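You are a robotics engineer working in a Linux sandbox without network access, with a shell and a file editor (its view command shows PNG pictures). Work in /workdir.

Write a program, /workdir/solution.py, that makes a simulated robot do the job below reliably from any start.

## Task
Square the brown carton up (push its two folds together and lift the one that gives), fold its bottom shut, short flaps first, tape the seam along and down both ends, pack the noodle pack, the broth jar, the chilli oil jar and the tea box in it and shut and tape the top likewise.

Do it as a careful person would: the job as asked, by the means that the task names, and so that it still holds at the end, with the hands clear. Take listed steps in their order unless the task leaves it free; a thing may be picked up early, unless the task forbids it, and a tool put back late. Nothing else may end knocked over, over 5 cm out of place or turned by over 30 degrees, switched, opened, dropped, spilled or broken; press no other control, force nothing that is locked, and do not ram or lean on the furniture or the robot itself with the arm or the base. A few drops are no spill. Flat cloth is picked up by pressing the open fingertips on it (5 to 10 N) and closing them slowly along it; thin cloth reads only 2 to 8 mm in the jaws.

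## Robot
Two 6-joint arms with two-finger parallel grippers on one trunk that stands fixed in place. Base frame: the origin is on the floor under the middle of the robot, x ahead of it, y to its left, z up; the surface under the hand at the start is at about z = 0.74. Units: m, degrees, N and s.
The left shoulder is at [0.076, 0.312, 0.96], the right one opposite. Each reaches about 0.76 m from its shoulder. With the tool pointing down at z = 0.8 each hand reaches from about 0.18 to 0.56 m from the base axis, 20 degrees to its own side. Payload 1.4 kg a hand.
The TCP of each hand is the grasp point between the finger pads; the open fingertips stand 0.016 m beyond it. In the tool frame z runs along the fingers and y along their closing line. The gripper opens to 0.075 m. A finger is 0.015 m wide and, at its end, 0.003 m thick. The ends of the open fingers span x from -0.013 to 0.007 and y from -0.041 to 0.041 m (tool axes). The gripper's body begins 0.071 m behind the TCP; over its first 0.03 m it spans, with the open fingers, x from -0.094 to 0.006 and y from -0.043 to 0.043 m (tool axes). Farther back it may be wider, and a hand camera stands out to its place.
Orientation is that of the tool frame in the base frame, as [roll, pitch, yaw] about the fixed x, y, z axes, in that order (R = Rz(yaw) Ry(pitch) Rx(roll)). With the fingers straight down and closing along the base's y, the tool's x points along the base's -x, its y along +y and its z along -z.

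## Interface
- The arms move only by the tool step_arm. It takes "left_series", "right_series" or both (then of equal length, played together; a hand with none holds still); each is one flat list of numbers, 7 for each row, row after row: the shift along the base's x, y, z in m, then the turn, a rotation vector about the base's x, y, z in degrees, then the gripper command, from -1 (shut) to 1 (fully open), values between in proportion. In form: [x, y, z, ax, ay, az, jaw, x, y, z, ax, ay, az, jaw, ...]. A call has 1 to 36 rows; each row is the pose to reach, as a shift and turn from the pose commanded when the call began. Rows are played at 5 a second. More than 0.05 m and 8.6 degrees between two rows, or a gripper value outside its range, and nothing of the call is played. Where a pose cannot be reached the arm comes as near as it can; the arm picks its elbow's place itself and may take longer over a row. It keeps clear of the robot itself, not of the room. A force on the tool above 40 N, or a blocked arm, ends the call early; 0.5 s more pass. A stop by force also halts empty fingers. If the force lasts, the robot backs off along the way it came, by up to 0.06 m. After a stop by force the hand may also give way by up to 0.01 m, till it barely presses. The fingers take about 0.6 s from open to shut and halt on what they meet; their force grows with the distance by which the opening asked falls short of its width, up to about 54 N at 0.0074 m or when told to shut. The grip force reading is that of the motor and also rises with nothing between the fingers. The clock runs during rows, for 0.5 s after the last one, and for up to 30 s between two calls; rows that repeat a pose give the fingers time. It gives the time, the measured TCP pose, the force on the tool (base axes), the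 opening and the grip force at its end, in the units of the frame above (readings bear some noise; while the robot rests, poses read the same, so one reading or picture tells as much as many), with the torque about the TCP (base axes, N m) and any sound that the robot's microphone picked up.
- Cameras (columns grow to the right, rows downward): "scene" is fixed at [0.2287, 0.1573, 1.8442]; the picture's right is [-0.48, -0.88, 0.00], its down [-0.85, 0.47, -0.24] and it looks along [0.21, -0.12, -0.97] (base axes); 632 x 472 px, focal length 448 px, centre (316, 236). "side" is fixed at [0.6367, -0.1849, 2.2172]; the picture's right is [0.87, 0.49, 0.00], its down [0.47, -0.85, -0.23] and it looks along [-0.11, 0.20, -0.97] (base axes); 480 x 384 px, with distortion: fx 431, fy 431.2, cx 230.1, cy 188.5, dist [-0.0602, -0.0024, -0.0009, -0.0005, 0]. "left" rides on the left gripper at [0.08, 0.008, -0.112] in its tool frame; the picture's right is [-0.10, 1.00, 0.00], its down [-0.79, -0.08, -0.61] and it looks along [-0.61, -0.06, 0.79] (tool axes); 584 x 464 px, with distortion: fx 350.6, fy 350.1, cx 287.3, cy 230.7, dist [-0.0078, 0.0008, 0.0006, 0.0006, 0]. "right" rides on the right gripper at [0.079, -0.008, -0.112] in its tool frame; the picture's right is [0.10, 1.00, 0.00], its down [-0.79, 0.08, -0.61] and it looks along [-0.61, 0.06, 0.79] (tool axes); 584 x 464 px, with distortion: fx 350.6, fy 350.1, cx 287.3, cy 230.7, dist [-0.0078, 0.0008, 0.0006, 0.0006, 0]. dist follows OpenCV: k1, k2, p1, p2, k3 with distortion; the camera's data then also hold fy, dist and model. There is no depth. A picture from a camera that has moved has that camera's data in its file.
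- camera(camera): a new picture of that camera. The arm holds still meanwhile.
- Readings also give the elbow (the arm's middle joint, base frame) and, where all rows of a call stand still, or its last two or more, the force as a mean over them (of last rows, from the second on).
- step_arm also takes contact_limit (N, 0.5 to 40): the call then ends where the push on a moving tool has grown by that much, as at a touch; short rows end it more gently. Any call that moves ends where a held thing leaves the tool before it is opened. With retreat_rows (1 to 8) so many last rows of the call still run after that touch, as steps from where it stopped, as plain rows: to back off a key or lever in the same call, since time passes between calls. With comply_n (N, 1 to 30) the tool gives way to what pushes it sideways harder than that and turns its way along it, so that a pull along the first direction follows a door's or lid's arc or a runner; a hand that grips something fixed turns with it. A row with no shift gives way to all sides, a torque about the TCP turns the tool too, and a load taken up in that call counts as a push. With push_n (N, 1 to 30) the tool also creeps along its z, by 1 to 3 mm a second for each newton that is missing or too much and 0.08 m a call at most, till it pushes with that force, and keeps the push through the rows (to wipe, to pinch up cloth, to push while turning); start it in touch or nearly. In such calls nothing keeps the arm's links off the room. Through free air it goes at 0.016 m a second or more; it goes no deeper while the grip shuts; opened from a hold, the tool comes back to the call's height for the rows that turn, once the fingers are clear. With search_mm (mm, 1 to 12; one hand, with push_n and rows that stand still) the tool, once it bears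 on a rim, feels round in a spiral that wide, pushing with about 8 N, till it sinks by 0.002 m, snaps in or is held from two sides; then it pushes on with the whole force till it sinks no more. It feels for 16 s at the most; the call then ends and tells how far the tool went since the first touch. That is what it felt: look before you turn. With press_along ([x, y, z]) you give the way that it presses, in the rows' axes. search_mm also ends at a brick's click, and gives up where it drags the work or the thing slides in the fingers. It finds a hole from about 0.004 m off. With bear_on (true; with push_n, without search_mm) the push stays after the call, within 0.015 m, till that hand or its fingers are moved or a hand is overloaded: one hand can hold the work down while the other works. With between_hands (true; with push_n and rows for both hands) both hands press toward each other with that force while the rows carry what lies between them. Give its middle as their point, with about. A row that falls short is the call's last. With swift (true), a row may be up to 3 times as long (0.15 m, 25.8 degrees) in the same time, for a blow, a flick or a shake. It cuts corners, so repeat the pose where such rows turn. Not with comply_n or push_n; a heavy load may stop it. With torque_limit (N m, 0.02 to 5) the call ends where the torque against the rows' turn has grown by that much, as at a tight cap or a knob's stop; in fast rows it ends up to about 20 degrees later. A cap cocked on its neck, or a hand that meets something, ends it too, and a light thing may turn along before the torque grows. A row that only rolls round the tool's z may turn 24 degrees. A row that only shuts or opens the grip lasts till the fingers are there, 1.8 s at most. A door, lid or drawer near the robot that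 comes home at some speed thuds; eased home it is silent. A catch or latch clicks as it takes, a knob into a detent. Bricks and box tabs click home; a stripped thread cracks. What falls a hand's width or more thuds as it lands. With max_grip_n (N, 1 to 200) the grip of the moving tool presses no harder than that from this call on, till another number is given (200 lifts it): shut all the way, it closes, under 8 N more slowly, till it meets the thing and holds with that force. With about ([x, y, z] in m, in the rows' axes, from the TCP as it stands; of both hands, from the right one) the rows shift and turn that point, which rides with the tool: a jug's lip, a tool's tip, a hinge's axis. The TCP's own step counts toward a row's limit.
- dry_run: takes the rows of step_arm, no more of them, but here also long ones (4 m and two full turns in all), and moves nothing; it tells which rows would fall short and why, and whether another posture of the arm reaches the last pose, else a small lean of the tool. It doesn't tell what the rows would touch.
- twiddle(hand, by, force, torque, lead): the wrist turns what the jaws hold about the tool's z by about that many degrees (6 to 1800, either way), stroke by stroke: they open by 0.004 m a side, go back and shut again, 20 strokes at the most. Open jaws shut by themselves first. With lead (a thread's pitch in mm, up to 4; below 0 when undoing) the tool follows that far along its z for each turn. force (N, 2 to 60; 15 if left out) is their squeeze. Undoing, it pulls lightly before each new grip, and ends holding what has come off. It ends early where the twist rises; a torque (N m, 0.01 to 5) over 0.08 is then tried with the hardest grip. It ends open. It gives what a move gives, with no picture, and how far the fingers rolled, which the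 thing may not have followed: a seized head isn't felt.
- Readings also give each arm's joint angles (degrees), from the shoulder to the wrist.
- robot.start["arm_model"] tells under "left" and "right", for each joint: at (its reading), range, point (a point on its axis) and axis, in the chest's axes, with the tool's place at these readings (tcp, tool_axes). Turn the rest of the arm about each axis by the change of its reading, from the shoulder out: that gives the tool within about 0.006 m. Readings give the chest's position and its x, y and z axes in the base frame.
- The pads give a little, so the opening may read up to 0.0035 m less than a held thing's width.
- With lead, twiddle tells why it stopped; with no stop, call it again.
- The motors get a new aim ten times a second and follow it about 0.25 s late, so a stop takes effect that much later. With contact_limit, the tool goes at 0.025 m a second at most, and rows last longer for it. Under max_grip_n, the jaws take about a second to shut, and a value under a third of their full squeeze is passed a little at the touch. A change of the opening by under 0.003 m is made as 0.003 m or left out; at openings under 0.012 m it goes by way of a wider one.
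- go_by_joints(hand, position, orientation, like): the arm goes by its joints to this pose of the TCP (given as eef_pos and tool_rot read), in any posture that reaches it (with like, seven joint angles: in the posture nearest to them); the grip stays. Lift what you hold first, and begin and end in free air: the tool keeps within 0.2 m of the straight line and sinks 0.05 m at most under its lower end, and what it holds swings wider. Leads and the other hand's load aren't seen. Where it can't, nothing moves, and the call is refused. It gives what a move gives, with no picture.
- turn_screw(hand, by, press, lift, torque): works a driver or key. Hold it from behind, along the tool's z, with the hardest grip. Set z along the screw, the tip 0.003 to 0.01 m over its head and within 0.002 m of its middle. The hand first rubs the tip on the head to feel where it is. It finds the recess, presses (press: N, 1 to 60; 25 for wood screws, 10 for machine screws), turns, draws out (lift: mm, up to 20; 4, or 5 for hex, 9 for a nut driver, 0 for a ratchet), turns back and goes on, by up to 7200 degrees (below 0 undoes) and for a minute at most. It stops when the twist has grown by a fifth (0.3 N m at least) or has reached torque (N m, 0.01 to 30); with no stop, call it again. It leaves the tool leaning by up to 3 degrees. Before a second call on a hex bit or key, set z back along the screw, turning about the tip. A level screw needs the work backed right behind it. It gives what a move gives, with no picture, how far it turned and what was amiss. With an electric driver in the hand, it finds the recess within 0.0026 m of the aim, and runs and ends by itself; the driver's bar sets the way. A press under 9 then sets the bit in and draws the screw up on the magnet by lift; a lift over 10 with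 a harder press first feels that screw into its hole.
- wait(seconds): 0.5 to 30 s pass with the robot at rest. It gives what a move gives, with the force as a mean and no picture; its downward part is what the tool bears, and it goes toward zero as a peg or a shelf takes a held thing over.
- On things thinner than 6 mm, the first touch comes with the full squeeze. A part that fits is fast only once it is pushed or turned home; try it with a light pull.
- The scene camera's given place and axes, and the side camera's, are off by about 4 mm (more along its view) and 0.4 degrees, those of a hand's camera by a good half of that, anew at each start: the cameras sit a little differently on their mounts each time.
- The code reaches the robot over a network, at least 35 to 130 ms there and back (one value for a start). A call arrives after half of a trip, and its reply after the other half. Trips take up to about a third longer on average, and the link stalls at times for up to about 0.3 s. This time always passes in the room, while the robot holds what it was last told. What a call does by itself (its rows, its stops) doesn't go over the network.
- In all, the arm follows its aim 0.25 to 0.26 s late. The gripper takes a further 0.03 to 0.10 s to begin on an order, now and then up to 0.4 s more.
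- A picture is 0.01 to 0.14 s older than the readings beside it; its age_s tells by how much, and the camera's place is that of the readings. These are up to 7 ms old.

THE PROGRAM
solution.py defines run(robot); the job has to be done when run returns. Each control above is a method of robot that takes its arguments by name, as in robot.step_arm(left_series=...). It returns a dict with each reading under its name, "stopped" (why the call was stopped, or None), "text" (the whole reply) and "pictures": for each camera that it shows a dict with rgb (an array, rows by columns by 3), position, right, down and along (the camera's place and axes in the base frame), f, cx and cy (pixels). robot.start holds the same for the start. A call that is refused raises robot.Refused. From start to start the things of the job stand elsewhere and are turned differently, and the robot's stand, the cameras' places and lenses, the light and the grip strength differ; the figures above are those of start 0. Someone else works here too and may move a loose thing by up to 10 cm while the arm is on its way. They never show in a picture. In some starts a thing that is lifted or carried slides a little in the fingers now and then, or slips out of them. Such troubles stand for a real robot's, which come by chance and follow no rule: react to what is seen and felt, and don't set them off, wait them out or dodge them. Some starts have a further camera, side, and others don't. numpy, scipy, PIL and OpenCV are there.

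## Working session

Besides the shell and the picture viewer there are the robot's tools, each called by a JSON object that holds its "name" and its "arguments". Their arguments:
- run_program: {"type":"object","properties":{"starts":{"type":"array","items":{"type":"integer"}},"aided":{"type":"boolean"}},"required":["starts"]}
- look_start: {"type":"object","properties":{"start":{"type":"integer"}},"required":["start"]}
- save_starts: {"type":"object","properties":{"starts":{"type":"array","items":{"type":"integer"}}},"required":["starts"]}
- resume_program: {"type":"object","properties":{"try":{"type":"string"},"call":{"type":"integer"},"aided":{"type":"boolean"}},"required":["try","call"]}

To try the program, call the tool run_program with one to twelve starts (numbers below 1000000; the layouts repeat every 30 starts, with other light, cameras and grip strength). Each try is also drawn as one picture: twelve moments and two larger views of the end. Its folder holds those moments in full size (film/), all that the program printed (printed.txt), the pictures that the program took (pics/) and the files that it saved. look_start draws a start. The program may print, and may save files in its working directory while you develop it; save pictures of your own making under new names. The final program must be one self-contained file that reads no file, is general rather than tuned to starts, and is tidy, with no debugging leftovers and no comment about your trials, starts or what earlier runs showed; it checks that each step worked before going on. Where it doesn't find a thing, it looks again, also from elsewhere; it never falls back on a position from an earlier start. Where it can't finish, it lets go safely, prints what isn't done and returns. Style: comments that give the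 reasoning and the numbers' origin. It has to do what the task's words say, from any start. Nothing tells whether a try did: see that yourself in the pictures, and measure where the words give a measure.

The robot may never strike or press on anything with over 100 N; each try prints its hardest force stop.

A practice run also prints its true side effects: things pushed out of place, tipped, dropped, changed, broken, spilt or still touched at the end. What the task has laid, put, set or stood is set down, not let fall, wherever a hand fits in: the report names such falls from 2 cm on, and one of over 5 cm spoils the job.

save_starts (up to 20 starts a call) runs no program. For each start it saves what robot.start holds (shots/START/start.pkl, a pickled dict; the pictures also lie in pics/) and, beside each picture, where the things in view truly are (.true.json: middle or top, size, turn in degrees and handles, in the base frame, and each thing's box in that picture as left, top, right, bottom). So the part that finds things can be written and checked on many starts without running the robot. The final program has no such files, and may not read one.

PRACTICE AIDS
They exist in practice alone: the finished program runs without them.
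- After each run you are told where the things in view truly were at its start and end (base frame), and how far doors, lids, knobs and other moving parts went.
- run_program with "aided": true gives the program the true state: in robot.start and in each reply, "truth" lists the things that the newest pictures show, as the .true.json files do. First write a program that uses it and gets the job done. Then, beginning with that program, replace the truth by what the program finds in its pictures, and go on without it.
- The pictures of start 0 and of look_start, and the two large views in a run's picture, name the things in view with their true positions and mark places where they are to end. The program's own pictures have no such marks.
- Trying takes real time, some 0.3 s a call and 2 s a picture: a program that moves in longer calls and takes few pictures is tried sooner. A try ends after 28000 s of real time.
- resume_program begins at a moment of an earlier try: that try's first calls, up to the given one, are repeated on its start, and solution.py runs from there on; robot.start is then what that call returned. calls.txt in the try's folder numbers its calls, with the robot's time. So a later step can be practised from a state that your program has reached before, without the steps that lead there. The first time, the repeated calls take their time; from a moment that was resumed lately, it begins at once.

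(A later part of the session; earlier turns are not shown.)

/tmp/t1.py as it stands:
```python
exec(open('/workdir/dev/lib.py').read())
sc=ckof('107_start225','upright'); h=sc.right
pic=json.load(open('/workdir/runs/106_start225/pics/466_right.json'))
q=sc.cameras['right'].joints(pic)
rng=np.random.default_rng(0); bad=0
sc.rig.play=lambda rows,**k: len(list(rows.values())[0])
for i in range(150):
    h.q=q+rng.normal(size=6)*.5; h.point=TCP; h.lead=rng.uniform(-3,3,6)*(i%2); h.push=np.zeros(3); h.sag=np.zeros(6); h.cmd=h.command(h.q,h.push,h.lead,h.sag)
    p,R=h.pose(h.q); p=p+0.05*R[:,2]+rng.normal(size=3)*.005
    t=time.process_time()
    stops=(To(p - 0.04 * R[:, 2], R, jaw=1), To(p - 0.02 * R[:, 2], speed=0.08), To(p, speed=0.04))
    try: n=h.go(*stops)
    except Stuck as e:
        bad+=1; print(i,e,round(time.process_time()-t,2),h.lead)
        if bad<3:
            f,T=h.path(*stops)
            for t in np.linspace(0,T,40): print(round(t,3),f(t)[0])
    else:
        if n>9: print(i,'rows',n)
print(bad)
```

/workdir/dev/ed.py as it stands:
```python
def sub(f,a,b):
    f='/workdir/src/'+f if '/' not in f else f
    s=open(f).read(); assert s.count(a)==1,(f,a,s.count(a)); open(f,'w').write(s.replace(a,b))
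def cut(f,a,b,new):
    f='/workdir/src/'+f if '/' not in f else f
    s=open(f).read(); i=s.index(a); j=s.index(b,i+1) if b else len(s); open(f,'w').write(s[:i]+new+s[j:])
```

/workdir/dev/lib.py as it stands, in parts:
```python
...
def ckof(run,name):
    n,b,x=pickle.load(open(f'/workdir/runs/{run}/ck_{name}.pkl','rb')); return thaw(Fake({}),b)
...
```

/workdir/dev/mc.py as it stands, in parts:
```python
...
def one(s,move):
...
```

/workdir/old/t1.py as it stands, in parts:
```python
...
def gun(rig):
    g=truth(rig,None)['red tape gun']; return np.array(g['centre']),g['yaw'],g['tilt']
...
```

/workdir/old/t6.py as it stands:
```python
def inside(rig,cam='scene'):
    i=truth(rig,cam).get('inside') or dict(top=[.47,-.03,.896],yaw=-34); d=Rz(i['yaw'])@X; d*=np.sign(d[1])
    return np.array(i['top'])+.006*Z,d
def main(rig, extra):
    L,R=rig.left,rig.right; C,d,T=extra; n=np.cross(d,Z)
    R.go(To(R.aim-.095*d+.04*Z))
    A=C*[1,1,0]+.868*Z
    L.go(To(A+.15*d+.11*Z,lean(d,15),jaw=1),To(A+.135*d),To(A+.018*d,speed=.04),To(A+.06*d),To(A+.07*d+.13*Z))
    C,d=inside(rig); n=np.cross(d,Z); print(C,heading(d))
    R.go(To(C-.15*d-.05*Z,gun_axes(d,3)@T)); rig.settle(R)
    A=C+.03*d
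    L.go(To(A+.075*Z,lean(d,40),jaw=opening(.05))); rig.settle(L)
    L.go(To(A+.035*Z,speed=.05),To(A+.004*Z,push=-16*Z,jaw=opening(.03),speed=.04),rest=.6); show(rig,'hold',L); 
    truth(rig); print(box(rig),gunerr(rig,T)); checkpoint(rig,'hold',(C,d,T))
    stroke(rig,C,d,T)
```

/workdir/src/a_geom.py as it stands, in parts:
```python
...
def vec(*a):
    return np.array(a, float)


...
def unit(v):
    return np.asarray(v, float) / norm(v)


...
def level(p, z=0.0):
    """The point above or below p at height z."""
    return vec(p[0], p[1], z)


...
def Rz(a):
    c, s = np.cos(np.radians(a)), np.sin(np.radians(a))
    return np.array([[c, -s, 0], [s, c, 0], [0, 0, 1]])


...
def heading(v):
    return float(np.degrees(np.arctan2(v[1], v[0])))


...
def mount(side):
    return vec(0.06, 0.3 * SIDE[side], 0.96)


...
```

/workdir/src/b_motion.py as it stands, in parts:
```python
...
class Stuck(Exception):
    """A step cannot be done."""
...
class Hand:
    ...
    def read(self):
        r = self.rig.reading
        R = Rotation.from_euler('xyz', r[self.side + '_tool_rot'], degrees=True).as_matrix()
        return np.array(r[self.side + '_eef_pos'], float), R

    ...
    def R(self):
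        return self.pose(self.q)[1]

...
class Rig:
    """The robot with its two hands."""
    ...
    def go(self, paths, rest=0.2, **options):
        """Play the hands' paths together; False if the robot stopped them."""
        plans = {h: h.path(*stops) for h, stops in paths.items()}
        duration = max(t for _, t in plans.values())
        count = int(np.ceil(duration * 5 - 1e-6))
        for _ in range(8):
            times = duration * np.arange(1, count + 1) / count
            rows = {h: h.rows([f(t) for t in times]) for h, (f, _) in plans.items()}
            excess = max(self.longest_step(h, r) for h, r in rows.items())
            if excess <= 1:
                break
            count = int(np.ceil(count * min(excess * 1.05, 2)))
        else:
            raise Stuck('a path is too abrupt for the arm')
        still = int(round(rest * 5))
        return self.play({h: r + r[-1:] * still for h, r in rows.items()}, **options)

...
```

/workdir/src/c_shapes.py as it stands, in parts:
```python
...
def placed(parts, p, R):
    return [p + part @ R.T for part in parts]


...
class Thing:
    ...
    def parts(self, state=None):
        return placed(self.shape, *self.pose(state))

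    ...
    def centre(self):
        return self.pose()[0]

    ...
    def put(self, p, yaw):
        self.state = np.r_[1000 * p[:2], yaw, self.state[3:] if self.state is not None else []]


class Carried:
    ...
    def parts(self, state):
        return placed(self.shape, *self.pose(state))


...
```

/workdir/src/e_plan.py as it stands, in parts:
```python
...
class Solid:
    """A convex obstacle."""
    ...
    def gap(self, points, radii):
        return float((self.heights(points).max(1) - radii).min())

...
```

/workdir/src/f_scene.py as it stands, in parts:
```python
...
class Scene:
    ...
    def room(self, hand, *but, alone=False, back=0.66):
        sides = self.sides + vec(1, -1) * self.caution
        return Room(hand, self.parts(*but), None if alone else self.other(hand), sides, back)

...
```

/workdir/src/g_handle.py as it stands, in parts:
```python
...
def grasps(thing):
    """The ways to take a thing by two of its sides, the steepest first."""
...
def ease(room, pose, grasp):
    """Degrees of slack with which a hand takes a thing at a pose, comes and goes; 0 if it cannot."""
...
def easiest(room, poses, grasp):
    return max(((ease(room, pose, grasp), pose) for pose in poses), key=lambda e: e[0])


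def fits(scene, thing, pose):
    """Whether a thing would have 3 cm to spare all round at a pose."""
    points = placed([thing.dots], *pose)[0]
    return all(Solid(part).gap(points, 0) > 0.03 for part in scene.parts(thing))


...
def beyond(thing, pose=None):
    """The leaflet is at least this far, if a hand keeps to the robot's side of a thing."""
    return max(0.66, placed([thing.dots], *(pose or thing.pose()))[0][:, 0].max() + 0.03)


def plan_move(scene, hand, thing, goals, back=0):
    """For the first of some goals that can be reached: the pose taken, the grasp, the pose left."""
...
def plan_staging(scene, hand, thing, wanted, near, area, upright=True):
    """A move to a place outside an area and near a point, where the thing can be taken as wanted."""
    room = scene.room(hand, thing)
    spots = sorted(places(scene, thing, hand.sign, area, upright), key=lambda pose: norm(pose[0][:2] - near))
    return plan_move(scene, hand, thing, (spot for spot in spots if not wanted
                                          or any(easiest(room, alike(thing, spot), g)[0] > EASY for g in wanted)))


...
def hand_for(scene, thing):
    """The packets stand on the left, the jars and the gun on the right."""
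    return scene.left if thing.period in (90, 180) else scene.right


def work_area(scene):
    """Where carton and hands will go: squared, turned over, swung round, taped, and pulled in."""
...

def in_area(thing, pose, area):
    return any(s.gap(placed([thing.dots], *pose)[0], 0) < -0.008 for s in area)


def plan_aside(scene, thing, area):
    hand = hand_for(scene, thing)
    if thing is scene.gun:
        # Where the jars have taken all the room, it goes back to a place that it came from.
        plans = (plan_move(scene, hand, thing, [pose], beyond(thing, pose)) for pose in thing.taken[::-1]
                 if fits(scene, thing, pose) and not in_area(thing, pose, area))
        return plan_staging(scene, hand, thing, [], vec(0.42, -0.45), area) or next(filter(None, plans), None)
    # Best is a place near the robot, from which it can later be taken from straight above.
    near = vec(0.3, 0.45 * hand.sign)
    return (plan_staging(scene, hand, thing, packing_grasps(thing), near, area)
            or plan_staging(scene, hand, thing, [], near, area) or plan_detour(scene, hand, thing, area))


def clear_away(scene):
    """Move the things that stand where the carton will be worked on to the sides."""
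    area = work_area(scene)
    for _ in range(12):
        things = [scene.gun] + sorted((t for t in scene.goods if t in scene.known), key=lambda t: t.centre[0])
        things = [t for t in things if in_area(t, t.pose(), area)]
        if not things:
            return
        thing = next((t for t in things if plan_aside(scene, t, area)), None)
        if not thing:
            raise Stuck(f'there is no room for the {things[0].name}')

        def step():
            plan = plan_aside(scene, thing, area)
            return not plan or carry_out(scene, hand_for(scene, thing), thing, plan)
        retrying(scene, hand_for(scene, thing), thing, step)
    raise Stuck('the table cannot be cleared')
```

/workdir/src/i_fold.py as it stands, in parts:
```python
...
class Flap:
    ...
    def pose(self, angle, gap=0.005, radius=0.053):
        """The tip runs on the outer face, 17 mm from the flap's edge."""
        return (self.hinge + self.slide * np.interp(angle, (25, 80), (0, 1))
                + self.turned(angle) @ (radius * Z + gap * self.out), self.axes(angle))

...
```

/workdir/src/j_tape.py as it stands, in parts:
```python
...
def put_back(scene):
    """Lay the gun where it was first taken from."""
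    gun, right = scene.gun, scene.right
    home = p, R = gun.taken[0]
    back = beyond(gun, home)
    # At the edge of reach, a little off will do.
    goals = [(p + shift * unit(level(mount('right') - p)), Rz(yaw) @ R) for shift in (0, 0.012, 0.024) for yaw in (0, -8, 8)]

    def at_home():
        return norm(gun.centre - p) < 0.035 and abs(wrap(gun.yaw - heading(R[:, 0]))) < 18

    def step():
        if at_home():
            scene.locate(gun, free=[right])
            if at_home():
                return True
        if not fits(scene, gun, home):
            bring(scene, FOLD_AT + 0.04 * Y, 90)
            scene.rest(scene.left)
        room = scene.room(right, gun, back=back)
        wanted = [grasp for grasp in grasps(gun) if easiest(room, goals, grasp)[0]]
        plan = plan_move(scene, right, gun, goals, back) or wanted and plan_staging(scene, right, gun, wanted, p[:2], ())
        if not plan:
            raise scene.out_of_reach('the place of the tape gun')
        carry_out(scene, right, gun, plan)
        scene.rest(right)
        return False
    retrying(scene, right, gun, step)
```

```bash
cd /workdir && cat > /tmp/e.py <<'E'
exec(open('/workdir/dev/ed.py').read())
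sub('b_motion.py',"""        for _ in range(8):
            times = duration""","""        for attempt in range(10):
            times = duration""")
sub('b_motion.py',"count = int(np.ceil(count * min(excess * 1.05, 2)))","count = int(np.ceil(count * min(excess * (1.05 + 0.1 * attempt), 2)))")
E
python3 /tmp/e.py; python3 /tmp/t1.py | head -20
cat > /tmp/t2.py <<'E'
exec(open('/workdir/dev/lib.py').read())
for ck in ('survey','clear','longs','taped','upright','packed','ttaped'):
    sc=ckof('107_start223',ck); print(ck,[(t.name[:4],np.round(t.centre[:2],3).tolist(),round(t.yaw)) for t in sc.known], np.round(sc.sides,3), sc.caution)
print([(np.round(p[:2],3),round(heading(R[:,0]))) for p,R in sc.gun.taken])
E
python3 /tmp/t2.py; grep -n "clear_away" src/*.py; sed -n '/^def turn_over/,$p' src/h_carton.py; cat dev/mc.py
```

```text
33 rows 17
87 rows 39
137 rows 13
0
survey [('cart', [0.438, 0.057], -165), ('tape', [0.595, -0.403], 8), ('nood', [0.347, 0.313], 18), ('brot', [0.484, -0.204], 0), ('chil', [0.705, -0.135], 0), ('tea ', [0.638, 0.357], 71)] [-0.55  0.55] 0.015
clear [('cart', [0.438, 0.057], -165), ('tape', [0.595, -0.403], 8), ('nood', [0.3, 0.44], -70), ('brot', [0.3, -0.44], 180), ('chil', [0.38, -0.44], 80), ('tea ', [0.638, 0.357], 71)] [-0.55  0.55] 0.015
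longs [('cart', [0.478, -0.033], -28), ('tape', [0.595, -0.403], 8), ('nood', [0.3, 0.44], -70), ('brot', [0.3, -0.44], 180), ('chil', [0.38, -0.44], 80), ('tea ', [0.638, 0.357], 71)] [-0.55  0.55] 0.015
taped [('cart', [0.477, -0.035], -28), ('tape', [0.405, -0.288], -50), ('nood', [0.3, 0.44], -70), ('brot', [0.3, -0.44], 180), ('chil', [0.38, -0.44], 80), ('tea ', [0.638, 0.357], 71)] [-0.55  0.55] 0.015
upright [('cart', [0.352, -0.001], -90), ('tape', [0.596, -0.404], 7), ('nood', [0.3, 0.44], -70), ('brot', [0.3, -0.44], 180), ('chil', [0.38, -0.44], 80), ('tea ', [0.638, 0.357], 71)] [-0.55  0.55] 0.015
packed [('cart', [0.353, -0.001], -90), ('tape', [0.596, -0.404], 7)] [-0.55  0.55] 0.015
ttaped [('cart', [0.483, -0.039], -31), ('tape', [0.352, -0.372], -109)] [-0.55  0.55] 0.015
[(array([ 0.596, -0.404]), 7), (array([ 0.405, -0.288]), -50), (array([ 0.408, -0.295]), -50), (array([ 0.605, -0.403]), 8), (array([ 0.352, -0.372]), -109)]
src/g_handle.py:290:def clear_away(scene):
src/h_carton.py:135:        clear_away(scene)
src/h_carton.py:282:    clear_away(scene)
src/l_job.py:6:         ('make room', clear_away),
def turn_over(scene):
    """Turn the taped carton onto its bottom."""
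    carton = scene.carton
    scene.review()
    clear_away(scene)
    bring(scene, FOLD_AT, 90)
    for _ in range(6):
        quarter_turn(scene)
        # If it has slipped, it is on another face than expected.
        for posture in sorted(POSTURE, key=lambda name: name != carton.posture):
            carton.posture = posture
            with contextlib.suppress(Lost):
                scene.locate(carton, free=scene.hands)
                break
        if is_open(scene):
            carton.posture = 'upright'
            return
        carton.posture = 'bottom up' if taped_share(scene) > 0.5 else 'lying'
        note('face', carton.posture)
        if carton.posture == 'lying':
            watch(scene)
        else:
            bring(scene, FOLD_AT, 90)
    raise Stuck('the carton cannot be turned over')
exec(open('/workdir/dev/t6.py').read().split("if __name__")[0])
# kinematic Monte-Carlo of all pick-and-place planning: mc.py seed move starts...
import types
def note(*a): pass
nshow=note; checkpoint=note; cstate=gunerr=packed=lambda:''; itemerr=lambda h:''
W={}; LOG=[]; Fake.Refused=ZeroDivisionError
def play(self,rows,**o):
    for h,r in rows.items():
        h.q,h.push,h.jaw,h.lead,h.sag,h.cmd=r[-1]; p,R=fk(h.side,h.q)
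        self.reading[h.side+'_eef_pos']=p; self.reading[h.side+'_tool_rot']=Rotation.from_matrix(R).as_euler('xyz',degrees=True)
        self.reading[h.side+'_width']=max(W.get(h.side,0),(h.jaw+1)*.0375)
    return True
Rig.play=play; Rig.settle=lambda *a,**k:None
Scene.shoot=lambda *a,**k:None; Scene.gauge=lambda *a:None; Scene.find=lambda *a:LOG.append('LOST')
def follow(sc,t,v,s): return types.SimpleNamespace(good=True,state=t.state+RNG.normal(size=3)*vec(2,2,1*bool(t.sweep)),sag=0,doubt=np.zeros(3))
Scene.follow=follow
def locate(sc,t,*a,**k): t.state=t.state+np.r_[RNG.normal(size=2)*3,np.zeros(len(t.state)-2)]
Scene.locate=locate
_pick=pick
def pick(sc,h,t,pose,g):
    W[h.side]=g.width; LOG.append(f'{t.name[:2]}{np.degrees(np.arccos(-compose(pose,g.pose)[1][2,2])):.0f}'); return _pick(sc,h,t,pose,g)
_rel=release
def release(h,pose,w):
    t=h.held; _rel(h,pose,w); LOG[-1]+=f'>{1000*pose[0][0]:.0f},{1000*pose[0][1]:.0f}'
def bring(sc,place,yaw,leeway=1): sc.rest(); sc.carton.put(place+np.r_[RNG.normal(size=2)*.007,0],yaw-180+RNG.normal()*2)
watch=lambda *a,**k:None; taped_share=lambda s:1; in_slot=lambda *a:True
def trun(self):
    sc,h=self.scene,self.hand; h.point=compose(sc.gun.grip,(ROLLER,np.eye(3)))[0]; s=self.to(-self.WALL-.025,self.low[0]); sc.reach({h:(s.p,s.R)})
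    s=self.to(self.WALL+.025,.05); h.go(To(h.aim+.09*Z),s); self.holds=True; return True
Taping.run=trun
def one(s,move):
    sc=setup(s); sc.rig.reading=dict(sc.rig.reading,stopped=None); c=sc.carton
    for h in sc.hands:
        h.error[:]=RNG.normal(size=len(ARM_SPREAD))*ARM_SPREAD*.7; h.q=resting(h); play(sc.rig,{h:[(h.q,0*Z,1,np.zeros(6),np.zeros(6),fk(h.side,h.q))]})
    for t in [sc.gun]+sc.goods: sc.note(t,t.state+RNG.normal(size=3)*vec(3,3,1.5*bool(t.sweep)))
    if move:
        t=([sc.gun]+sc.goods)[RNG.integers(5)]
        for _ in range(200):
            a=RNG.uniform(0,360); d=RNG.uniform(.04,.1)*(Rz(a)@X); pose=t.pose()[0]+d,Rz(RNG.uniform(-25,25))@t.pose()[1]; P=placed([t.dots],*pose)[0]
            if all(Solid(p).gap(P,0)>.015 for p in sc.parts(t)) and P[:,0].min()>.25 and P[:,1].min()>sc.sides[0]+.03 and P[:,1].max()<sc.sides[1]-.03 and norm(pose[0][:2]-vec(.06,.3*np.sign(pose[0][1])))<max(.6,norm(t.centre[:2]-vec(.06,.3*np.sign(t.centre[1])))): t.put(pose[0],heading(pose[1][:,0])); LOG.append(f'moved {t.name[:2]} {t.state.round()}'); break
    try:
        clear_away(sc); LOG.append('|')
        c.posture='bottom up'; c.state=np.r_[350,0,-90,90,90,90,90,90,0,0,0,0.]; tape(sc); LOG.append('|')
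        c.posture='upright'; pack(sc); LOG.append('|'); c.state[8:]=90; tape(sc); LOG.append('|'); put_back(sc); let_go(sc); return 'ok'
    except Stuck as e: return f'FAIL {e} gun {sc.gun.state.round()}'
for s in map(int,sys.argv[3:]):
    RNG=np.random.default_rng([int(sys.argv[1]),s]); LOG.clear(); W.clear(); t0=time.time()
    r=one(s,int(sys.argv[2])); print(s,sys.argv[1],r,' '.join(LOG),f'{time.time()-t0:.0f}s',flush=True)
```

```bash
cd /workdir
sed -i "s/c.posture='upright'; pack(sc)/clear_away(sc); LOG.append('|'); c.posture='upright'; pack(sc)/" dev/mc.py
cat > /tmp/t3.py <<'E'
exec(open('/workdir/dev/lib.py').read())
def note(*a): pass
sc=ckof('107_start223','taped'); g=sc.gun
g.put(vec(0.381,-0.319,g.centre[2]),131); g.taken[-1]=g.pose()
sc.goods[1].state[:2]=296,-434; sc.goods[2].state[:2]=380,-434
area=work_area(sc)
print([(fits(sc,g,p),in_area(g,p,area)) for p in g.taken])
t=time.time(); print(plan_aside(sc,g,area),time.time()-t)
home=g.taken[0]; room=sc.room(sc.right,g,back=beyond(g,home))
print([round(ease(room,home,x)) for x in grasps(g)]); print([round(ease(room,g.pose(),x)) for x in grasps(g)])
for yaw in (131,-50):
  g.put(vec(0.381,-0.319,g.centre[2]),yaw); print([round(ease(room,g.pose(),x)) for x in grasps(g)])
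E
python3 /tmp/t3.py; sed -n 1,135p src/h_carton.py
```

```text
[(True, False), (True, True)]
None 0.4458584785461426
[18, 0, 27, 0, 40, 0, 0, 0, 0, 0, 28, 0, 35, 0, 46, 0, 0, 0, 0, 0, 0, 0, 0]
[0, 35, 0, 29, 0, 14, 0, 0, 0, 0, 0, 31, 0, 24, 0, 6, 0, 0, 0, 0, 0, 56, 58]
[0, 35, 0, 29, 0, 14, 0, 0, 0, 0, 0, 31, 0, 24, 0, 6, 0, 0, 0, 0, 0, 56, 58]
[43, 0, 40, 6, 34, 11, 28, 0, 25, 0, 39, 9, 36, 12, 31, 0, 27, 0, 0, 0, 50, 0, 0]
# ---------------------------------------------------------------- setting the carton up

# Where the arms have the most slack: to square the carton, to fold and pack it, and to tape it.
FLAT_AT, FOLD_AT, TAPE_AT = vec(0.42, 0, TABLE), vec(0.35, 0, TABLE), vec(0.48, -0.04, TABLE)
TAPE_YAW = 150                      # the seam then points just inside the left shoulder


def leaning(out, angle, camera=None):
    """Tool axes with the fingers pointing down and the hand leaning toward a level direction."""
    return tool(-cosd(angle) * Z - sind(angle) * out, out if camera is None else camera)


def from_above(hand, p):
    """Tool axes as nearly upright as the reach to a point on the table allows."""
    back = level(mount(hand.side) - p)
    return leaning(unit(back), np.interp(norm(back), (0.4, 0.6), (5, 27)), -X)


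def back_off(scene, shifts):
    """Hands that press on something ease off where they are, then move by given shifts."""
    scene.rig.go({h: [To(h.at, push=0 * Z, time=0.6), To(h.at + shift, speed=0.1)] for h, shift in shifts.items()})


def watch(scene, **free):
    """See where the carton is; its walls' angle and its flaps' may be left open by some degrees."""
    spread = scene.carton.spread.copy()
    spread[SHEAR], spread[BOTTOM:TOP], spread[TOP:] = (free.get(k, 0) for k in ('shear', 'bottom', 'top'))
    hands = [h for h in scene.hands if not h.held]
    try:
        return scene.locate(scene.carton, spread, hands)
    except Lost:
        scene.rest(*hands)
        scene.find([scene.carton], [scene.shoot(c) for c in scene.fixed], hands)
        return scene.locate(scene.carton, spread, hands)


def drag(scene):
    """Slide the flat carton under two fingertips to the middle, its bottom flaps toward the robot."""
    carton, (left, right) = scene.carton, scene.hands
    spots = block(np.linspace(-0.15, 0.15, 11), np.linspace(-0.09, 0.09, 7), (0,))
    for _ in range(10):
        watch(scene)
        shift, twist = level(FLAT_AT - carton.centre), wrap(-90 - carton.yaw)
        if norm(shift) < 0.028 and abs(twist) < 8:
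            return
        # Only the middle has been cleared for swinging it round.
        twist = np.clip(twist, *vec(-1, 1) * (65 if norm(shift) < 0.04 else 10))
        tracks = np.array([level(carton.centre + k * shift, TABLE + 0.008) + spots @ Rz(carton.yaw + k * twist).T
                           for k in np.linspace(0, 1, 5)])
        # The tips grip card only when steep, so they go where they stay near their shoulders,
        # over the table, and far enough apart for the hands.
        far = [np.linalg.norm(tracks[..., :2] - mount(h.side)[:2], axis=2).max(0).clip(0.45)
               + (0.28 - tracks[..., 0].min(0)).clip(0) * 9 for h in scene.hands]
        apart = (tracks[:, :, None, 1] - tracks[:, None, :, 1]).min(0)
        cost = np.maximum(far[0][:, None], far[1]) + 5 * (0.17 - apart).clip(0) - 0.2 * apart
        ways = {h: tracks[:, k] for h, k in zip(scene.hands, np.unravel_index(cost.argmin(), cost.shape))}
        left.point = right.point = TIP
        scene.reach({h: (w[0] + 0.035 * Z, from_above(h, w[0])) for h, w in ways.items()}, jaw=-1)
        scene.rig.go({h: [To(w[0], speed=0.06), To(push=-7 * Z)] for h, w in ways.items()}, rest=0)
        # Pressed with 7 N, it takes 2.5 N to slide.
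        time = max(0.3, *(norm(w[1] - w[0]) / 0.07 for w in ways.values()))
        scene.rig.go({h: [To(b, from_above(h, b), push=-7 * Z + 2.5 * (b - a) / (norm(b - a) + 0.001), time=time)
                          for a, b in zip(w, w[1:])] for h, w in ways.items()})
        scene.rig.insist()
        back_off(scene, {h: 0.07 * Z + 0.04 * h.sign * Y for h in scene.hands})
        carton.put(carton.centre + shift, carton.yaw + twist)
    raise Stuck('the flat carton cannot be brought to the middle')


def open_out(scene, height):
    """Push the flat carton's folds together and lift the right one; False if it did not give.

    The right tip meets its fold at a height over the table, on the upper of the two layers.
    The creases spring back by about 47 degrees, so the walls go on to 135.
    """
    carton, rig, (left, right) = scene.carton, scene.rig, scene.hands
    u, v = Rz(carton.yaw)[:, :2].T
    middle, out = level(carton.centre), {left: -u, right: u}
    folds = {h: middle + (LONG + SHORT) / 2 * out[h] for h in out}
    left.point = right.point = TIP
    scene.reach({h: (level(folds[h] + 0.025 * out[h], TABLE + 0.035),
                     tool(-sind(50) * out[h] + 0.1 * v - cosd(50) * Z, -v)) for h in out}, jaw=-1)
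    rig.go({h: [To(level(h.aim, TABLE - 0.002), push=-2 * Z, speed=0.04)] for h in out}, rest=0.4)
    if max(abs(h.at[2] - TABLE) for h in out) > 0.018:
        back_off(scene, {h: 0.06 * Z for h in out})
        return False                # a tip has come down on something
    z, lift = {left: left.at[2] + 0.002, right: right.at[2] + height}, dict.fromkeys(out, 0)
    rig.go({h: [To(level(folds[h] + 0.012 * out[h], z[h]), push=0 * Z)] for h in out})
    rig.settle(left, right, within=0.001)
    # Only a light touch leaves the tips free to be brought to their heights.
    for force in (2, 2, 2, 4, 9):
        rig.go({h: [To(level(folds[h], z[h]), push=lift[h] * Z - force * out[h], time=0.8)] for h in out}, rest=0.4)
        folds = {h: h.at for h in out}
        lift = {h: lift[h] + np.clip(250 * (z[h] - h.at[2]), -1, 1) for h in out}
        note('tips', force, *[f'{1000*(h.at[2]-z[h]):.1f}' for h in out])
    corner, hinge = left.at, right.at - SHORT * u

    def arc(angle):
        return hinge + (SHORT - 0.005) * (cosd(angle) * u + sind(angle) * Z) + 0.005 * cosd(min(angle, 90)) * u
    # Nearly flat, the push has next to no lever, so it starts hard and eases as the walls rise.
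    steps = ((0, 21), (3, 21), (7, 20), (14, 17), (22, 12), (30, 9))
    done = rig.go({left: [To(corner, push=force * u + (lift[left] - angle / 15) * Z, time=1.2) for angle, force in steps],
                   right: [To(arc(angle), push=lift[right] * Z - force * u, time=1.2) for angle, force in steps]}, rest=0.4)
    # The fold goes round the lower hinge. Were the carton lifted flat, it would be 10 mm farther out.
    radius = norm(cross(right.at - hinge - (left.at - corner) @ u * u, v))
    note('radius', 1000*radius, 1000*(right.at-hinge), 1000*(left.at-corner), cstate())
    if not done or not -0.012 < radius - SHORT < 0.005:
        rig.go({left: [To(left.at, push=0 * Z, time=1.5)],
                right: [To(right.at, push=-u, time=1), To(arc(5) + 0.01 * u, push=0 * Z, speed=0.06)]})
        back_off(scene, {h: 0.06 * Z + 0.04 * out[h] for h in out})
        return False
    rig.go({left: [To(push=4 * u - 2 * Z, time=1.2), To(push=2 * u - 2 * Z)],
            right: [To(arc(42), push=-4 * u, time=1.2)]
            + [To(arc(a), push=-2 * (sind(a) * u - cosd(a) * Z), speed=0.07 if a < 120 else 0.025)
               for a in range(55, 136, 10)]})
    rig.wait(12)                    # the creases creep for about 10 s
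    right.go(*[To(arc(a), push=0 * Z, speed=0.05) for a in range(125, 64, -10)])
    back_off(scene, {h: 0.06 * out[h] + 0.04 * Z for h in out})
    carton.state[SHEAR] = 88
    carton.put(hinge - LONG / 2 * u, carton.yaw)
    return True


def square_up(scene):
    carton = scene.carton
    for height in (0.007, 0.008, 0.006, 0.009, 0.007, 0.005):
        drag(scene)
        if open_out(scene, height):
            watch(scene, shear=15)
            if carton.state[SHEAR] > 70:
                return
            break
        scene.rest()
        scene.review()
        clear_away(scene)
```

```bash
cd /workdir && cat > /tmp/e.py <<'E'
exec(open('/workdir/dev/ed.py').read())
sub('g_handle.py','''def plan_aside(scene, thing, area):
    hand = hand_for(scene, thing)
    if thing is scene.gun:
        # Where the jars have taken all the room, it goes back to a place that it came from.
        plans = (plan_move(scene, hand, thing, [pose], beyond(thing, pose)) for pose in thing.taken[::-1]
                 if fits(scene, thing, pose) and not in_area(thing, pose, area))
''','''def plan_return(scene, home, area=()):
    """A move of the gun to a pose that it has had, or to one from which that move can be made."""
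    gun, right, (p, R) = scene.gun, scene.right, home
    back = beyond(gun, home)
    # At the edge of reach, a little off will do.
    goals = [(p + shift * unit(level(mount('right') - p)), Rz(yaw) @ R) for shift in (0, 0.012, 0.024) for yaw in (0, -8, 8)]
    goals = [goal for goal in goals if not in_area(gun, goal, area)]
    room = scene.room(right, gun, back=back)
    wanted = [grasp for grasp in grasps(gun) if any(ease(room, goal, grasp) for goal in goals)]
    return plan_move(scene, right, gun, goals, back) or wanted and plan_staging(scene, right, gun, wanted, p[:2], ())


def plan_aside(scene, thing, area):
    hand = hand_for(scene, thing)
    if thing is scene.gun:
        # Where the jars have taken all the room, it goes back to a place that it came from.
        plans = (plan_return(scene, pose, area) for pose in thing.taken[::-1] if fits(scene, thing, pose))
''')
sub('j_tape.py','''    back = beyond(gun, home)
    # At the edge of reach, a little off will do.
    goals = [(p + shift * unit(level(mount('right') - p)), Rz(yaw) @ R) for shift in (0, 0.012, 0.024) for yaw in (0, -8, 8)]
''','')
sub('j_tape.py','''        room = scene.room(right, gun, back=back)
        wanted = [grasp for grasp in grasps(gun) if easiest(room, goals, grasp)[0]]
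        plan = plan_move(scene, right, gun, goals, back) or wanted and plan_staging(scene, right, gun, wanted, p[:2], ())
''','''        plan = plan_return(scene, home)
''')
E
python3 /tmp/e.py; python3 /tmp/t3.py | head -12; (timeout 560 python3 dev/mc.py 11 0 $(seq 0 14) > /tmp/mc_a.txt 2>&1 &  timeout 560 python3 dev/mc.py 11 0 $(seq 15 29) > /tmp/mc_b.txt 2>&1; wait); cut -c1-330 /tmp/mc_a.txt /tmp/mc_b.txt
```

```text
[(True, False), (True, True)]
((array([ 0.381, -0.319,  0.769]), array([[-0.656, -0.755,  0.   ],
       [ 0.755, -0.656,  0.   ],
       [ 0.   ,  0.   ,  1.   ]])), <__main__.Grasp object at 0x7fb6ee398f50>, (array([ 0.6  , -0.38 ,  0.769]), array([[ 0.174,  0.985,  0.   ],
       [-0.985,  0.174,  0.   ],
       [ 0.   ,  0.   ,  1.   ]]))) 1.1178624629974365
[18, 0, 27, 0, 40, 0, 0, 0, 0, 0, 28, 0, 35, 0, 46, 0, 0, 0, 0, 0, 0, 0, 0]
[0, 35, 0, 29, 0, 14, 0, 0, 0, 0, 0, 31, 0, 24, 0, 6, 0, 0, 0, 0, 0, 56, 58]
[0, 35, 0, 29, 0, 14, 0, 0, 0, 0, 0, 31, 0, 24, 0, 6, 0, 0, 0, 0, 0, 56, 58]
[43, 0, 40, 6, 34, 11, 28, 0, 25, 0, 39, 9, 36, 12, 31, 0, 27, 0, 0, 0, 50, 0, 0]
0 11 ok no15>300,440 ch45>300,-460 | ta10>360,-360 ta15>361,-361 | ta10>440,-460 | no3>381,31 br30>320,-300 br10>362,-65 ch11>309,-19 te50>320,300 te12>329,48 | ta10>360,-360 ta15>362,-361 | ta10>587,-439 14s
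1 11 ok ta10>460,-440 te0>300,440 ch30>600,-380 br45>600,-300 | ta10>360,-360 ta15>360,-359 | ta10>420,-460 | no50>320,280 no3>379,5 br30>320,-300 br10>342,-91 ch30>320,-300 ch11>323,-13 te12>329,24 | ta10>360,-360 ta15>359,-358 | ta10>436,-264 21s
2 11 ok no30>300,440 br0>300,-440 te0>400,440 ch15>380,-440 | ta35>400,-280 ta15>400,-280 | ta35>714,-357 | no3>378,-3 br10>352,-81 ch11>322,-12 te12>321,45 | ta25>360,-360 ta15>359,-361 | ta25>714,-357 18s
3 11 ok br0>300,-440 no30>300,440 | ta25>360,-320 ta15>359,-322 | ta10>500,-440 | no3>371,24 br10>338,-88 ch55>320,-300 ch11>300,-12 te38>320,300 te12>305,44 | ta10>360,-360 ta15>357,-363 | ta15>647,-362 15s
4 11 ok ta10>460,-440 br30>600,-360 ch30>600,-280 | ta10>360,-360 ta15>359,-363 | ta10>420,-460 | no3>378,10 br30>320,-300 br10>346,-76 ch30>320,-300 ch11>316,-8 te30>320,300 te12>323,32 | ta10>360,-360 ta15>361,-363 | ta10>517,-364 22s
5 11 ok ta25>460,-440 no30>300,440 br30>600,-360 ch45>600,-280 | ta10>360,-360 ta15>357,-358 | ta10>420,-460 | no3>367,11 br15>320,-300 br10>346,-79 ch15>320,-300 ch11>311,-10 te30>320,300 te12>313,37 | ta10>360,-360 ta15>360,-362 | ta15>664,-329 23s
6 11 ok br0>300,-460 no15>300,440 ch0>380,-460 te0>400,440 | ta10>380,-280 ta15>380,-281 | ta10>500,-460 | no3>376,11 br10>361,-90 ch11>320,-25 te12>329,30 | ta10>360,-360 ta15>358,-361 | ta10>528,-523 20s
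7 11 ok te0>300,440 br0>300,-460 no22>420,460 | ta15>380,-360 ta15>379,-359 | ta10>440,-460 | no3>371,18 br10>337,-79 ch30>320,-300 ch11>309,-22 te12>309,32 | ta10>360,-360 ta15>361,-359 | ta25>607,-493 19s
8 11 ok ch0>300,-460 no30>300,440 te45>400,440 | ta42>360,-340 ta15>358,-341 | ta10>440,-460 | no3>372,34 br45>320,-300 br10>342,-77 ch11>308,-12 te12>306,29 | ta10>360,-360 ta15>359,-360 | ta35>673,-473 17s
9 11 ok no15>300,440 br0>300,-440 te0>400,440 ch30>380,-440 | ta25>440,-320 ta15>444,-321 | ta25>657,-352 | no3>379,20 br10>349,-80 ch11>315,-34 te12>321,43 | ta15>360,-360 ta15>359,-363 | ta15>657,-352 17s
10 11 ok ta10>460,-440 ch15>600,-380 no30>300,440 br30>600,-300 | ta10>360,-360 ta15>360,-362 | ta10>420,-460 | no3>384,12 br15>320,-300 br10>347,-70 ch15>320,-300 ch11>328,-30 te38>320,300 te12>315,39 | ta10>360,-360 ta15>361,-362 | ta10>441,-300 22s
11 11 ok ch0>300,-460 no30>300,440 te15>400,440 br52>380,-420 | ta10>440,-300 ta15>440,-300 | ta10>500,-460 | no3>380,11 br10>351,-80 ch11>312,-31 te12>319,53 | ta10>360,-360 ta15>361,-361 | ta10>514,-435 16s
12 11 ok no30>300,440 br45>300,-420 | ta10>380,-360 ta15>384,-362 | ta10>420,-460 | no3>375,31 br10>346,-79 ch45>320,-300 ch11>313,-16 te38>320,300 te12>324,45 | ta10>360,-360 ta15>361,-361 | ta10>428,-462 13s
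13 11 ok no15>300,440 br0>300,-440 ch45>380,-440 | ta10>400,-280 ta15>401,-282 | ta10>593,-405 | no3>378,28 br10>333,-75 ch11>308,-23 te30>320,300 te12>324,48 | ta10>360,-360 ta15>363,-357 | ta10>593,-405 15s
14 11 ok br0>300,-440 no15>300,440 ch45>380,-440 | ta35>420,-280 ta15>424,-285 | ta42>728,-349 | no3>382,7 br10>345,-82 ch11>297,-22 te30>320,300 te12>309,41 | ta35>360,-360 ta15>362,-363 | ta35>728,-349 16s
15 11 ok ta10>460,-440 no30>300,440 ch15>600,-380 br52>600,-300 | ta10>360,-360 ta15>364,-360 | ta10>420,-460 | no3>359,19 br15>320,-300 br10>352,-70 ch15>320,-300 ch11>310,-27 te30>320,300 te12>322,46 | ta10>360,-360 ta15>358,-359 | ta10>495,-406 21s
16 11 FAIL there is no room for the tape gun gun [ 381. -280.  -50.] no15>300,440 br0>300,-440 ch15>380,-460 | ta10>380,-280 ta15>381,-280 | 13s
17 11 ok br0>300,-460 no30>300,440 te15>400,440 | ta10>360,-340 ta15>360,-341 | ta10>440,-460 | no3>377,17 br10>346,-84 ch15>320,-300 ch11>322,-23 te12>318,35 | ta10>360,-360 ta15>358,-362 | ta15>572,-473 17s
18 11 ok ta10>460,-440 no15>300,440 ch30>600,-380 br45>600,-300 | ta10>360,-360 ta15>362,-363 | ta10>420,-460 | no3>383,19 br30>320,-300 br10>353,-79 ch30>320,-300 ch11>311,-34 te12>317,26 | ta10>360,-360 ta15>361,-359 | ta10>560,-380 ta10>551,-380 25s
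19 11 ok no15>300,440 br0>300,-460 te15>400,440 | ta35>360,-340 ta15>360,-340 | ta10>440,-460 | no3>382,20 br10>365,-76 ch0>320,-300 ch11>303,-28 te12>327,42 | ta10>360,-360 ta15>361,-362 | ta35>710,-447 19s
no tape gun
20 11 ok no15>300,440 ch0>300,-460 br30>380,-460 | ta15>420,-300 ta15>421,-300 | ta10>520,-460 | no3>377,10 br10>346,-76 ch11>326,-22 te15>320,300 te12>333,38 | ta10>360,-360 ta15>361,-357 | ta15>604,-452 19s
21 11 ok te15>300,440 ch30>300,-460 no30>480,440 br30>380,-460 | ta25>440,-340 ta15>440,-339 | ta10>500,-460 | no3>375,-1 br10>351,-73 ch11>315,-19 te12>315,33 | ta10>360,-360 ta15>359,-361 | ta25>592,-510 19s
22 11 ok ta10>460,-440 no15>300,440 te0>400,440 br30>600,-360 ch30>600,-280 | ta10>360,-360 ta15>359,-359 | ta10>420,-460 | no3>373,9 br30>320,-300 br10>359,-70 ch30>320,-300 ch11>321,-19 te12>331,50 | ta10>360,-360 ta15>360,-360 | ta10>501,-323 23s
23 11 ok ta10>460,-440 ch30>600,-380 no30>300,440 br15>600,-300 | ta10>360,-360 ta15>357,-363 | ta10>420,-460 | no3>380,13 br15>320,-300 br10>359,-74 ch30>320,-300 ch11>316,-31 te30>320,300 te12>320,21 | ta10>360,-360 ta15>359,-360 | ta10>546,-393 25s
24 11 ok br0>300,-460 no30>300,440 ch0>380,-440 te30>400,440 | ta10>420,-280 ta15>418,-276 | ta10>480,-480 | no3>378,11 br10>341,-69 ch11>321,-24 te12>317,42 | ta10>360,-360 ta15>355,-356 | ta10>455,-518 20s
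25 11 ok te0>300,440 br15>300,-440 ch45>380,-440 | ta15>420,-280 ta15>420,-282 | ta15>601,-363 | no22>320,300 no3>380,8 br10>354,-84 ch11>315,-15 te12>332,46 | ta15>360,-360 ta15>359,-360 | ta15>601,-363 14s
26 11 ok ta10>460,-440 no15>300,440 te0>400,440 ch45>600,-380 | ta10>360,-360 ta15>363,-356 | ta10>420,-460 | no3>378,18 br15>320,-300 br10>352,-71 ch30>320,-300 ch11>309,-31 te12>318,33 | ta10>360,-360 ta15>359,-361 | ta10>572,-376 15s
27 11 ok br0>300,-440 te0>300,440 no15>420,440 | ta42>380,-340 ta15>376,-339 | ta10>500,-440 | no3>362,9 br10>353,-59 ch55>320,-300 ch11>311,-15 te12>319,46 | ta10>360,-360 ta15>358,-362 | ta10>580,-380 ta42>732,-384 16s
28 11 ok ta10>460,-440 br45>600,-360 | ta10>360,-360 ta15>362,-361 | ta10>420,-460 | no15>320,300 no3>385,24 br15>320,-300 br10>341,-85 ch55>300,-300 ch11>317,-25 te22>320,300 te12>309,40 | ta10>360,-360 ta15>362,-362 | ta10>526,-331 15s
29 11 ok ta10>460,-440 br15>600,-360 ch45>600,-280 | ta10>360,-360 ta15>355,-359 | ta10>420,-460 | no3>382,16 br15>320,-300 br10>341,-75 ch15>320,-300 ch11>323,-30 te30>320,300 te12>328,33 | ta10>360,-360 ta15>358,-360 | ta10>474,-363 19s
```

```bash
cd /workdir && cat > /tmp/t4.py <<'E'
import sys
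src=open('/workdir/dev/mc.py').read().split("for s in map(int")[0]; exec(src)
_ca=clear_away
def clear_away(sc):
    global SC; SC=sc; _ca(sc)
s=int(sys.argv[2]); RNG=np.random.default_rng([int(sys.argv[1]),s]); print(one(s,int(sys.argv[3])),LOG)
sc=SC; g=sc.gun; area=work_area(sc)
for pose in g.taken:
    P=placed([g.dots],*pose)[0]
    print(pose[0],heading(pose[1][:,0]),'gap',min(Solid(p).gap(P,0) for p in sc.parts(g)),[round(s.gap(P,0),3) for s in area], bool(plan_return(sc,pose,area)))
print(sc.sides,[(t.name,t.centre) for t in sc.known])
E
python3 /tmp/t4.py 11 16 0; sed -n 135,280p src/h_carton.py
```

```text
FAIL there is no room for the tape gun gun [ 381. -280.  -50.] ['no15>300,440', 'br0>300,-440', 'ch15>380,-460', '|', 'ta10>380,-280', 'ta15>381,-280', '|']
[ 0.572 -0.391  0.769] 13.456688605304546 gap 0.027956212738788733 [-0.0, 0.038, 0.127, 0.094, 0.129] True
[ 0.381 -0.28   0.769] -50.45286959250551 gap 0.03196338576492668 [-0.143, -0.082, -0.017, 0.103, 0.041] False
[-0.55, 0.55] [('carton', array([ 0.494, -0.04 ,  0.856])), ('tape gun', array([ 0.381, -0.28 ,  0.769])), ('noodle pack', array([0.3  , 0.44 , 0.761])), ('broth jar', array([ 0.3  , -0.44 ,  0.773])), ('chilli oil jar', array([ 0.38 , -0.46 ,  0.769])), ('tea box', array([0.633, 0.338, 0.77 ]))]
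        clear_away(scene)
    raise Stuck('the carton does not open out')


def stand_up(scene):
    """Pinch the upper bottom flap and swing the tube onto its top end."""
    carton, (left, right) = scene.carton, scene.hands

    def pinch(frame, pitch):
        # The fingers slant in from the right, which keeps the wrist clear of its ends.
        return frame @ tool(cosd(35) * (Ry(-pitch) @ -Z) + sind(35) * Y, -Y)
    frame = Rz(carton.yaw + 90)
    top = carton.centre + frame @ vec(0, -SHORT / 2 * cosd(carton.state[SHEAR]), HALF[0])
    p, R = top + frame @ vec(-HINGE[0] - 0.05, -0.02, 0.015), pinch(frame, 65)
    right.point = TCP
    scene.travel({left: resting(left), right: right.joints(p - 0.06 * R[:, 2], R)}, jaw=1)
    right.go(To(p, speed=0.06))
    scene.rig.settle(right)
    right.go(To(jaw=-1, time=1), rest=0.6, max_grip_n=20)
    end = FOLD_AT + vec(HALF[0], -0.02, 0.208)
    # It rolls over its far edge, and goes sideways only once it hangs: a drag would shear it.
    aside = p[1] + 0.005 - end[1]
    right.go(*[To(end + vec(x, y, z), pinch(np.eye(3), pitch), speed=0.08, spin=25) for pitch, x, y, z in (
        (45, -0.035, aside, 0.012), (20, -0.015, aside, 0.04), (0, 0, aside, 0.03), (-3, 0, 0, 0.02))],
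        To(end - 0.003 * Z, push=-2 * Z, speed=0.03), rest=0.4)
    right.go(To(right.at, push=0 * Z), To(jaw=opening(0.04), time=0.8), To(right.at - 0.06 * right.R[:, 2], speed=0.08))
    carton.posture = 'bottom up'
    carton.put(FOLD_AT, -90)
    watch(scene, shear=15, bottom=4)


# ---------------------------------------------------------------- the standing carton


def seam(carton):
    """The level directions along the seam, to the left, and across it, away from the robot."""
    along = Rz(wrap(carton.yaw - 90, 180) + 90) @ X
    return along, cross(along, Z)


def cage(scene, place, yaw, diagonal=None):
    """Take two opposite corners between the open fingers and slide the carton to a place.

    Yaw is the seam's heading there. The left hand takes the far corner if the diagonal is 1 and
    the near one if it is -1; by default, that which keeps the hands most nearly side by side.
    """
    carton, rig = scene.carton, scene.rig
    start, first = level(carton.centre), heading(seam(carton)[0])
    diagonal = diagonal or (1 if first + yaw > 180 else -1)
    # The tips go 20 mm under the walls' top, and the hands lean enough to clear standing flaps.
    z, width = carton.centre[2] + HINGE[1] - 0.02, 0.055

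    def hold(hand, k, gap=0.0, skew=0.0):
        now = first + k * (yaw - first)
        frame = Rz(now) @ np.diag([hand.sign, -hand.sign * diagonal, 1])
        # The wrists have slack only when they lean to their own sides, however the corner faces.
        slant = np.clip(diagonal * (now - 90 - 8 * hand.sign), 21, 65)
        corner = frame @ vec(HALF[1] + skew, HALF[0], 0)
        p = corner + frame @ vec(gap - width / 2 * sind(slant), gap - width / 2 * cosd(slant), 0)
        return (level(start + k * (place - start) + p, z), leaning(frame @ Rz(slant) @ X, 49),
                -2.5 * unit(corner))
    # Where the walls are not yet square, the corners stand out along the seam.
    skew = SHORT / 2 * abs(cosd(carton.state[SHEAR]))
    for hand in scene.hands:
        hand.point = TIP - 0.013 * X        # the fingertips' upper edge, which leads
    scene.reach({h: hold(h, 0, 0.02, skew)[:2] for h in scene.hands}, jaw=opening(width))
    rig.go({h: [To(hold(h, 0, 0, skew)[0], speed=0.05), To(*hold(h, 0), time=1)] for h in scene.hands}, rest=0.4)
    time = max(0.2, norm(level(place - start)) / 0.07 / 4, abs(yaw - first) / 20 / 4)
    rig.go({h: [To(*hold(h, k), time=time) for k in (0.25, 0.5, 0.75, 1)] for h in scene.hands}, rest=0.4)
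    rig.insist()
    back_off(scene, {h: hold(h, 1, 0.025)[0] - hold(h, 1)[0] + 0.015 * Z for h in scene.hands})
    carton.put(place, carton.yaw + yaw - first)


def bring(scene, place, yaw, leeway=1):
    """Slide the standing carton until it is seen at a place, with its seam at a heading."""
    carton = scene.carton
    for tolerance in (leeway, 1, 1.3, 1.6):
        watch(scene)
        twist = yaw - heading(seam(carton)[0])
        if norm(level(carton.centre - place)) < 0.02 * tolerance and abs(twist) < 4.5 * tolerance:
            return
        cage(scene, place, yaw + np.clip(twist / 2, -2, 2))        # it trails the hands by 0 to 4 degrees
    raise Stuck('the carton cannot be brought into place')


def quarter_turn(scene):
    """Clasp the carton by its end walls, lift it, roll the wrists and set it on its next face.

    The tips have friction only within 15 degrees of square to the wall. So flat, the hands clear
    the table for a quarter of a turn.
    """
    carton, rig = scene.carton, scene.rig
    along, across = seam(carton)
    lying = carton.posture == 'lying'
    # Near its centre of weight, and just high enough for the hands' bodies.
    offset = 0.014 * across + 0.016 * Z if lying else -0.02 * Z
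    start = carton.centre + offset
    end = level(FOLD_AT, TABLE + (HINGE[0] if lying else HALF[0])) + turn(-90 * along) @ offset

    def clasp(hand, share, z, roll, gap=0.0):
        out = hand.sign * unit(along + share * (Y - along))
        return (level(start + share * (end - start), z) + (HALF[1] + 0.002 + gap) * out,
                leaning(out, np.interp(z, (start[2], 0.86), (78, 81)), Ry(roll) @ -X), -7.5 * out)
    scene.left.point = scene.right.point = TIP
    scene.reach({h: clasp(h, 0, start[2], 90, 0.03)[:2] for h in scene.hands}, jaw=-1)
    rig.go({h: [To(clasp(h, 0, start[2], 90)[0], speed=0.04), To(*clasp(h, 0, start[2], 90))]
            for h in scene.hands}, rest=0.4)
    # Its corners sweep 0.12 m round the tips.
    way = ((0.1, 0.875, 88), (0.5, 0.885, 45), (1, 0.86, 0), (1, end[2] - 0.003, -3))
    rig.go({h: [To(*clasp(h, *stop), speed=0.05, spin=30) for stop in way] for h in scene.hands}, rest=0.4)
    back_off(scene, {h: 0.04 * h.sign * Y + 0.01 * Z for h in scene.hands})
    carton.posture = 'upright' if lying else 'lying'
    carton.put(FOLD_AT, -90)


def is_open(scene):
    """Whether a fingertip goes into the carton from above; it looks much alike on each of its faces."""
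    hand, corners = scene.left, np.vstack(scene.carton.parts())
    hand.point, middle = TIP, level(corners.max(0) + corners.min(0), 2 * TABLE) / 2
    scene.reach({hand: (middle + 0.19 * Z, from_above(hand, middle))}, jaw=-1)
    # The lying carton is the lowest. Aimed 22 mm under its upper wall, the tip presses on it with 9 N.
    hand.go(To(middle + (2 * HALF[0] - 0.022) * Z, speed=0.04), rest=0.4)
    short = hand.at[2] - hand.aim[2]
    note('poke', 1000*short, cstate())
    back_off(scene, {hand: 0.07 * Z})
    return short < 0.011


def taped_share(scene):
    """How much of the middle line of the carton's upper face is taped, of 12 places along it.

    Tape is more orange than the card on both sides of it or, in its gloss, paler.
    """
    carton, (along, across) = scene.carton, seam(scene.carton)
    middle = level(carton.centre, np.vstack(carton.parts())[:, 2].max() + 0.001)
    face = scene.sight(middle + np.linspace(-0.095, 0.095, 12)[:, None, None] * along
                       + vec(-0.052, -0.008, 0.008, 0.052)[:, None] * across, 0.9)[0]
    contrast = face[:, 1:3, None] - face[:, None, ::3]
    contrast[..., 2] = contrast[..., 2].clip(0)
    return np.mean(np.linalg.norm(contrast, axis=3).min(2).max(1) > 0.055)


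def turn_over(scene):
    """Turn the taped carton onto its bottom."""
    carton = scene.carton
```

```bash
cd /workdir && cat > /tmp/e.py <<'E'
exec(open('/workdir/dev/ed.py').read())
sub('g_handle.py','''    """Whether a thing would have 3 cm to spare all round at a pose."""
    points = placed([thing.dots], *pose)[0]
    return all(Solid(part).gap(points, 0) > 0.03 for part in scene.parts(thing))''','''    """Whether a thing would have more room all round at a pose than the arms err by."""
    points = placed([thing.dots], *pose)[0]
    return all(Solid(part).gap(points, 0) > 0.016 for part in scene.parts(thing))''')
sub('g_handle.py','''def in_area(thing, pose, area):
    return any(s.gap(placed([thing.dots], *pose)[0], 0) < -0.008 for s in area)''','''def in_area(thing, pose, area, depth=0.008):
    return any(s.gap(placed([thing.dots], *pose)[0], 0) < -depth for s in area)''')
sub('g_handle.py','''        things = [t for t in things if in_area(t, t.pose(), area)]
        if not things:
            return
        thing = next((t for t in things if plan_aside(scene, t, area)), None)
        if not thing:
            raise Stuck(f'there is no room for the {things[0].name}')
''','''        thing = next((t for t in things if in_area(t, t.pose(), area) and plan_aside(scene, t, area)), None)
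        if not thing:
            # The area takes in the hands' margins, so what has no other place may stay on its rim.
            blocking = [t.name for t in things if in_area(t, t.pose(), area, 0.025)]
            if not blocking:
                return
            if not scene.caution:
                raise Stuck(f'there is no room for the {blocking[0]}')
            scene.caution = 0
            continue
''')
E
python3 /tmp/e.py; (timeout 570 python3 dev/mc.py 12 1 $(seq 0 29) > /tmp/mc_a.txt 2>&1 &  timeout 570 python3 dev/mc.py 13 1 $(seq 29 -1 0) > /tmp/mc_b.txt 2>&1; wait); cat /tmp/mc_a.txt /tmp/mc_b.txt | grep -c " ok "; cat /tmp/mc_a.txt /tmp/mc_b.txt | grep -v " ok " | cut -c1-400
```

```text
58
6 12 FAIL the tape gun cannot be handled gun [ 539. -573.   16.] moved ta [ 539. -573.   16.] br0>300,-460 no15>300,440 ch0>380,-460 te0>400,440 | LOST LOST LOST LOST LOST LOST LOST LOST 15s
19 12 FAIL the tape gun cannot be handled gun [ 674. -509.    9.] moved ta [ 674. -509.    9.] no15>300,440 br0>300,-460 te15>400,440 | LOST LOST LOST LOST LOST LOST LOST LOST 13s
no tape gun
no tape gun
```

```bash
cd /workdir && ./final && cp solution.py old/final_108.py; wc solution.py
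```

```text
2824 lines 125 widest
  2824  18271 136250 solution.py
```

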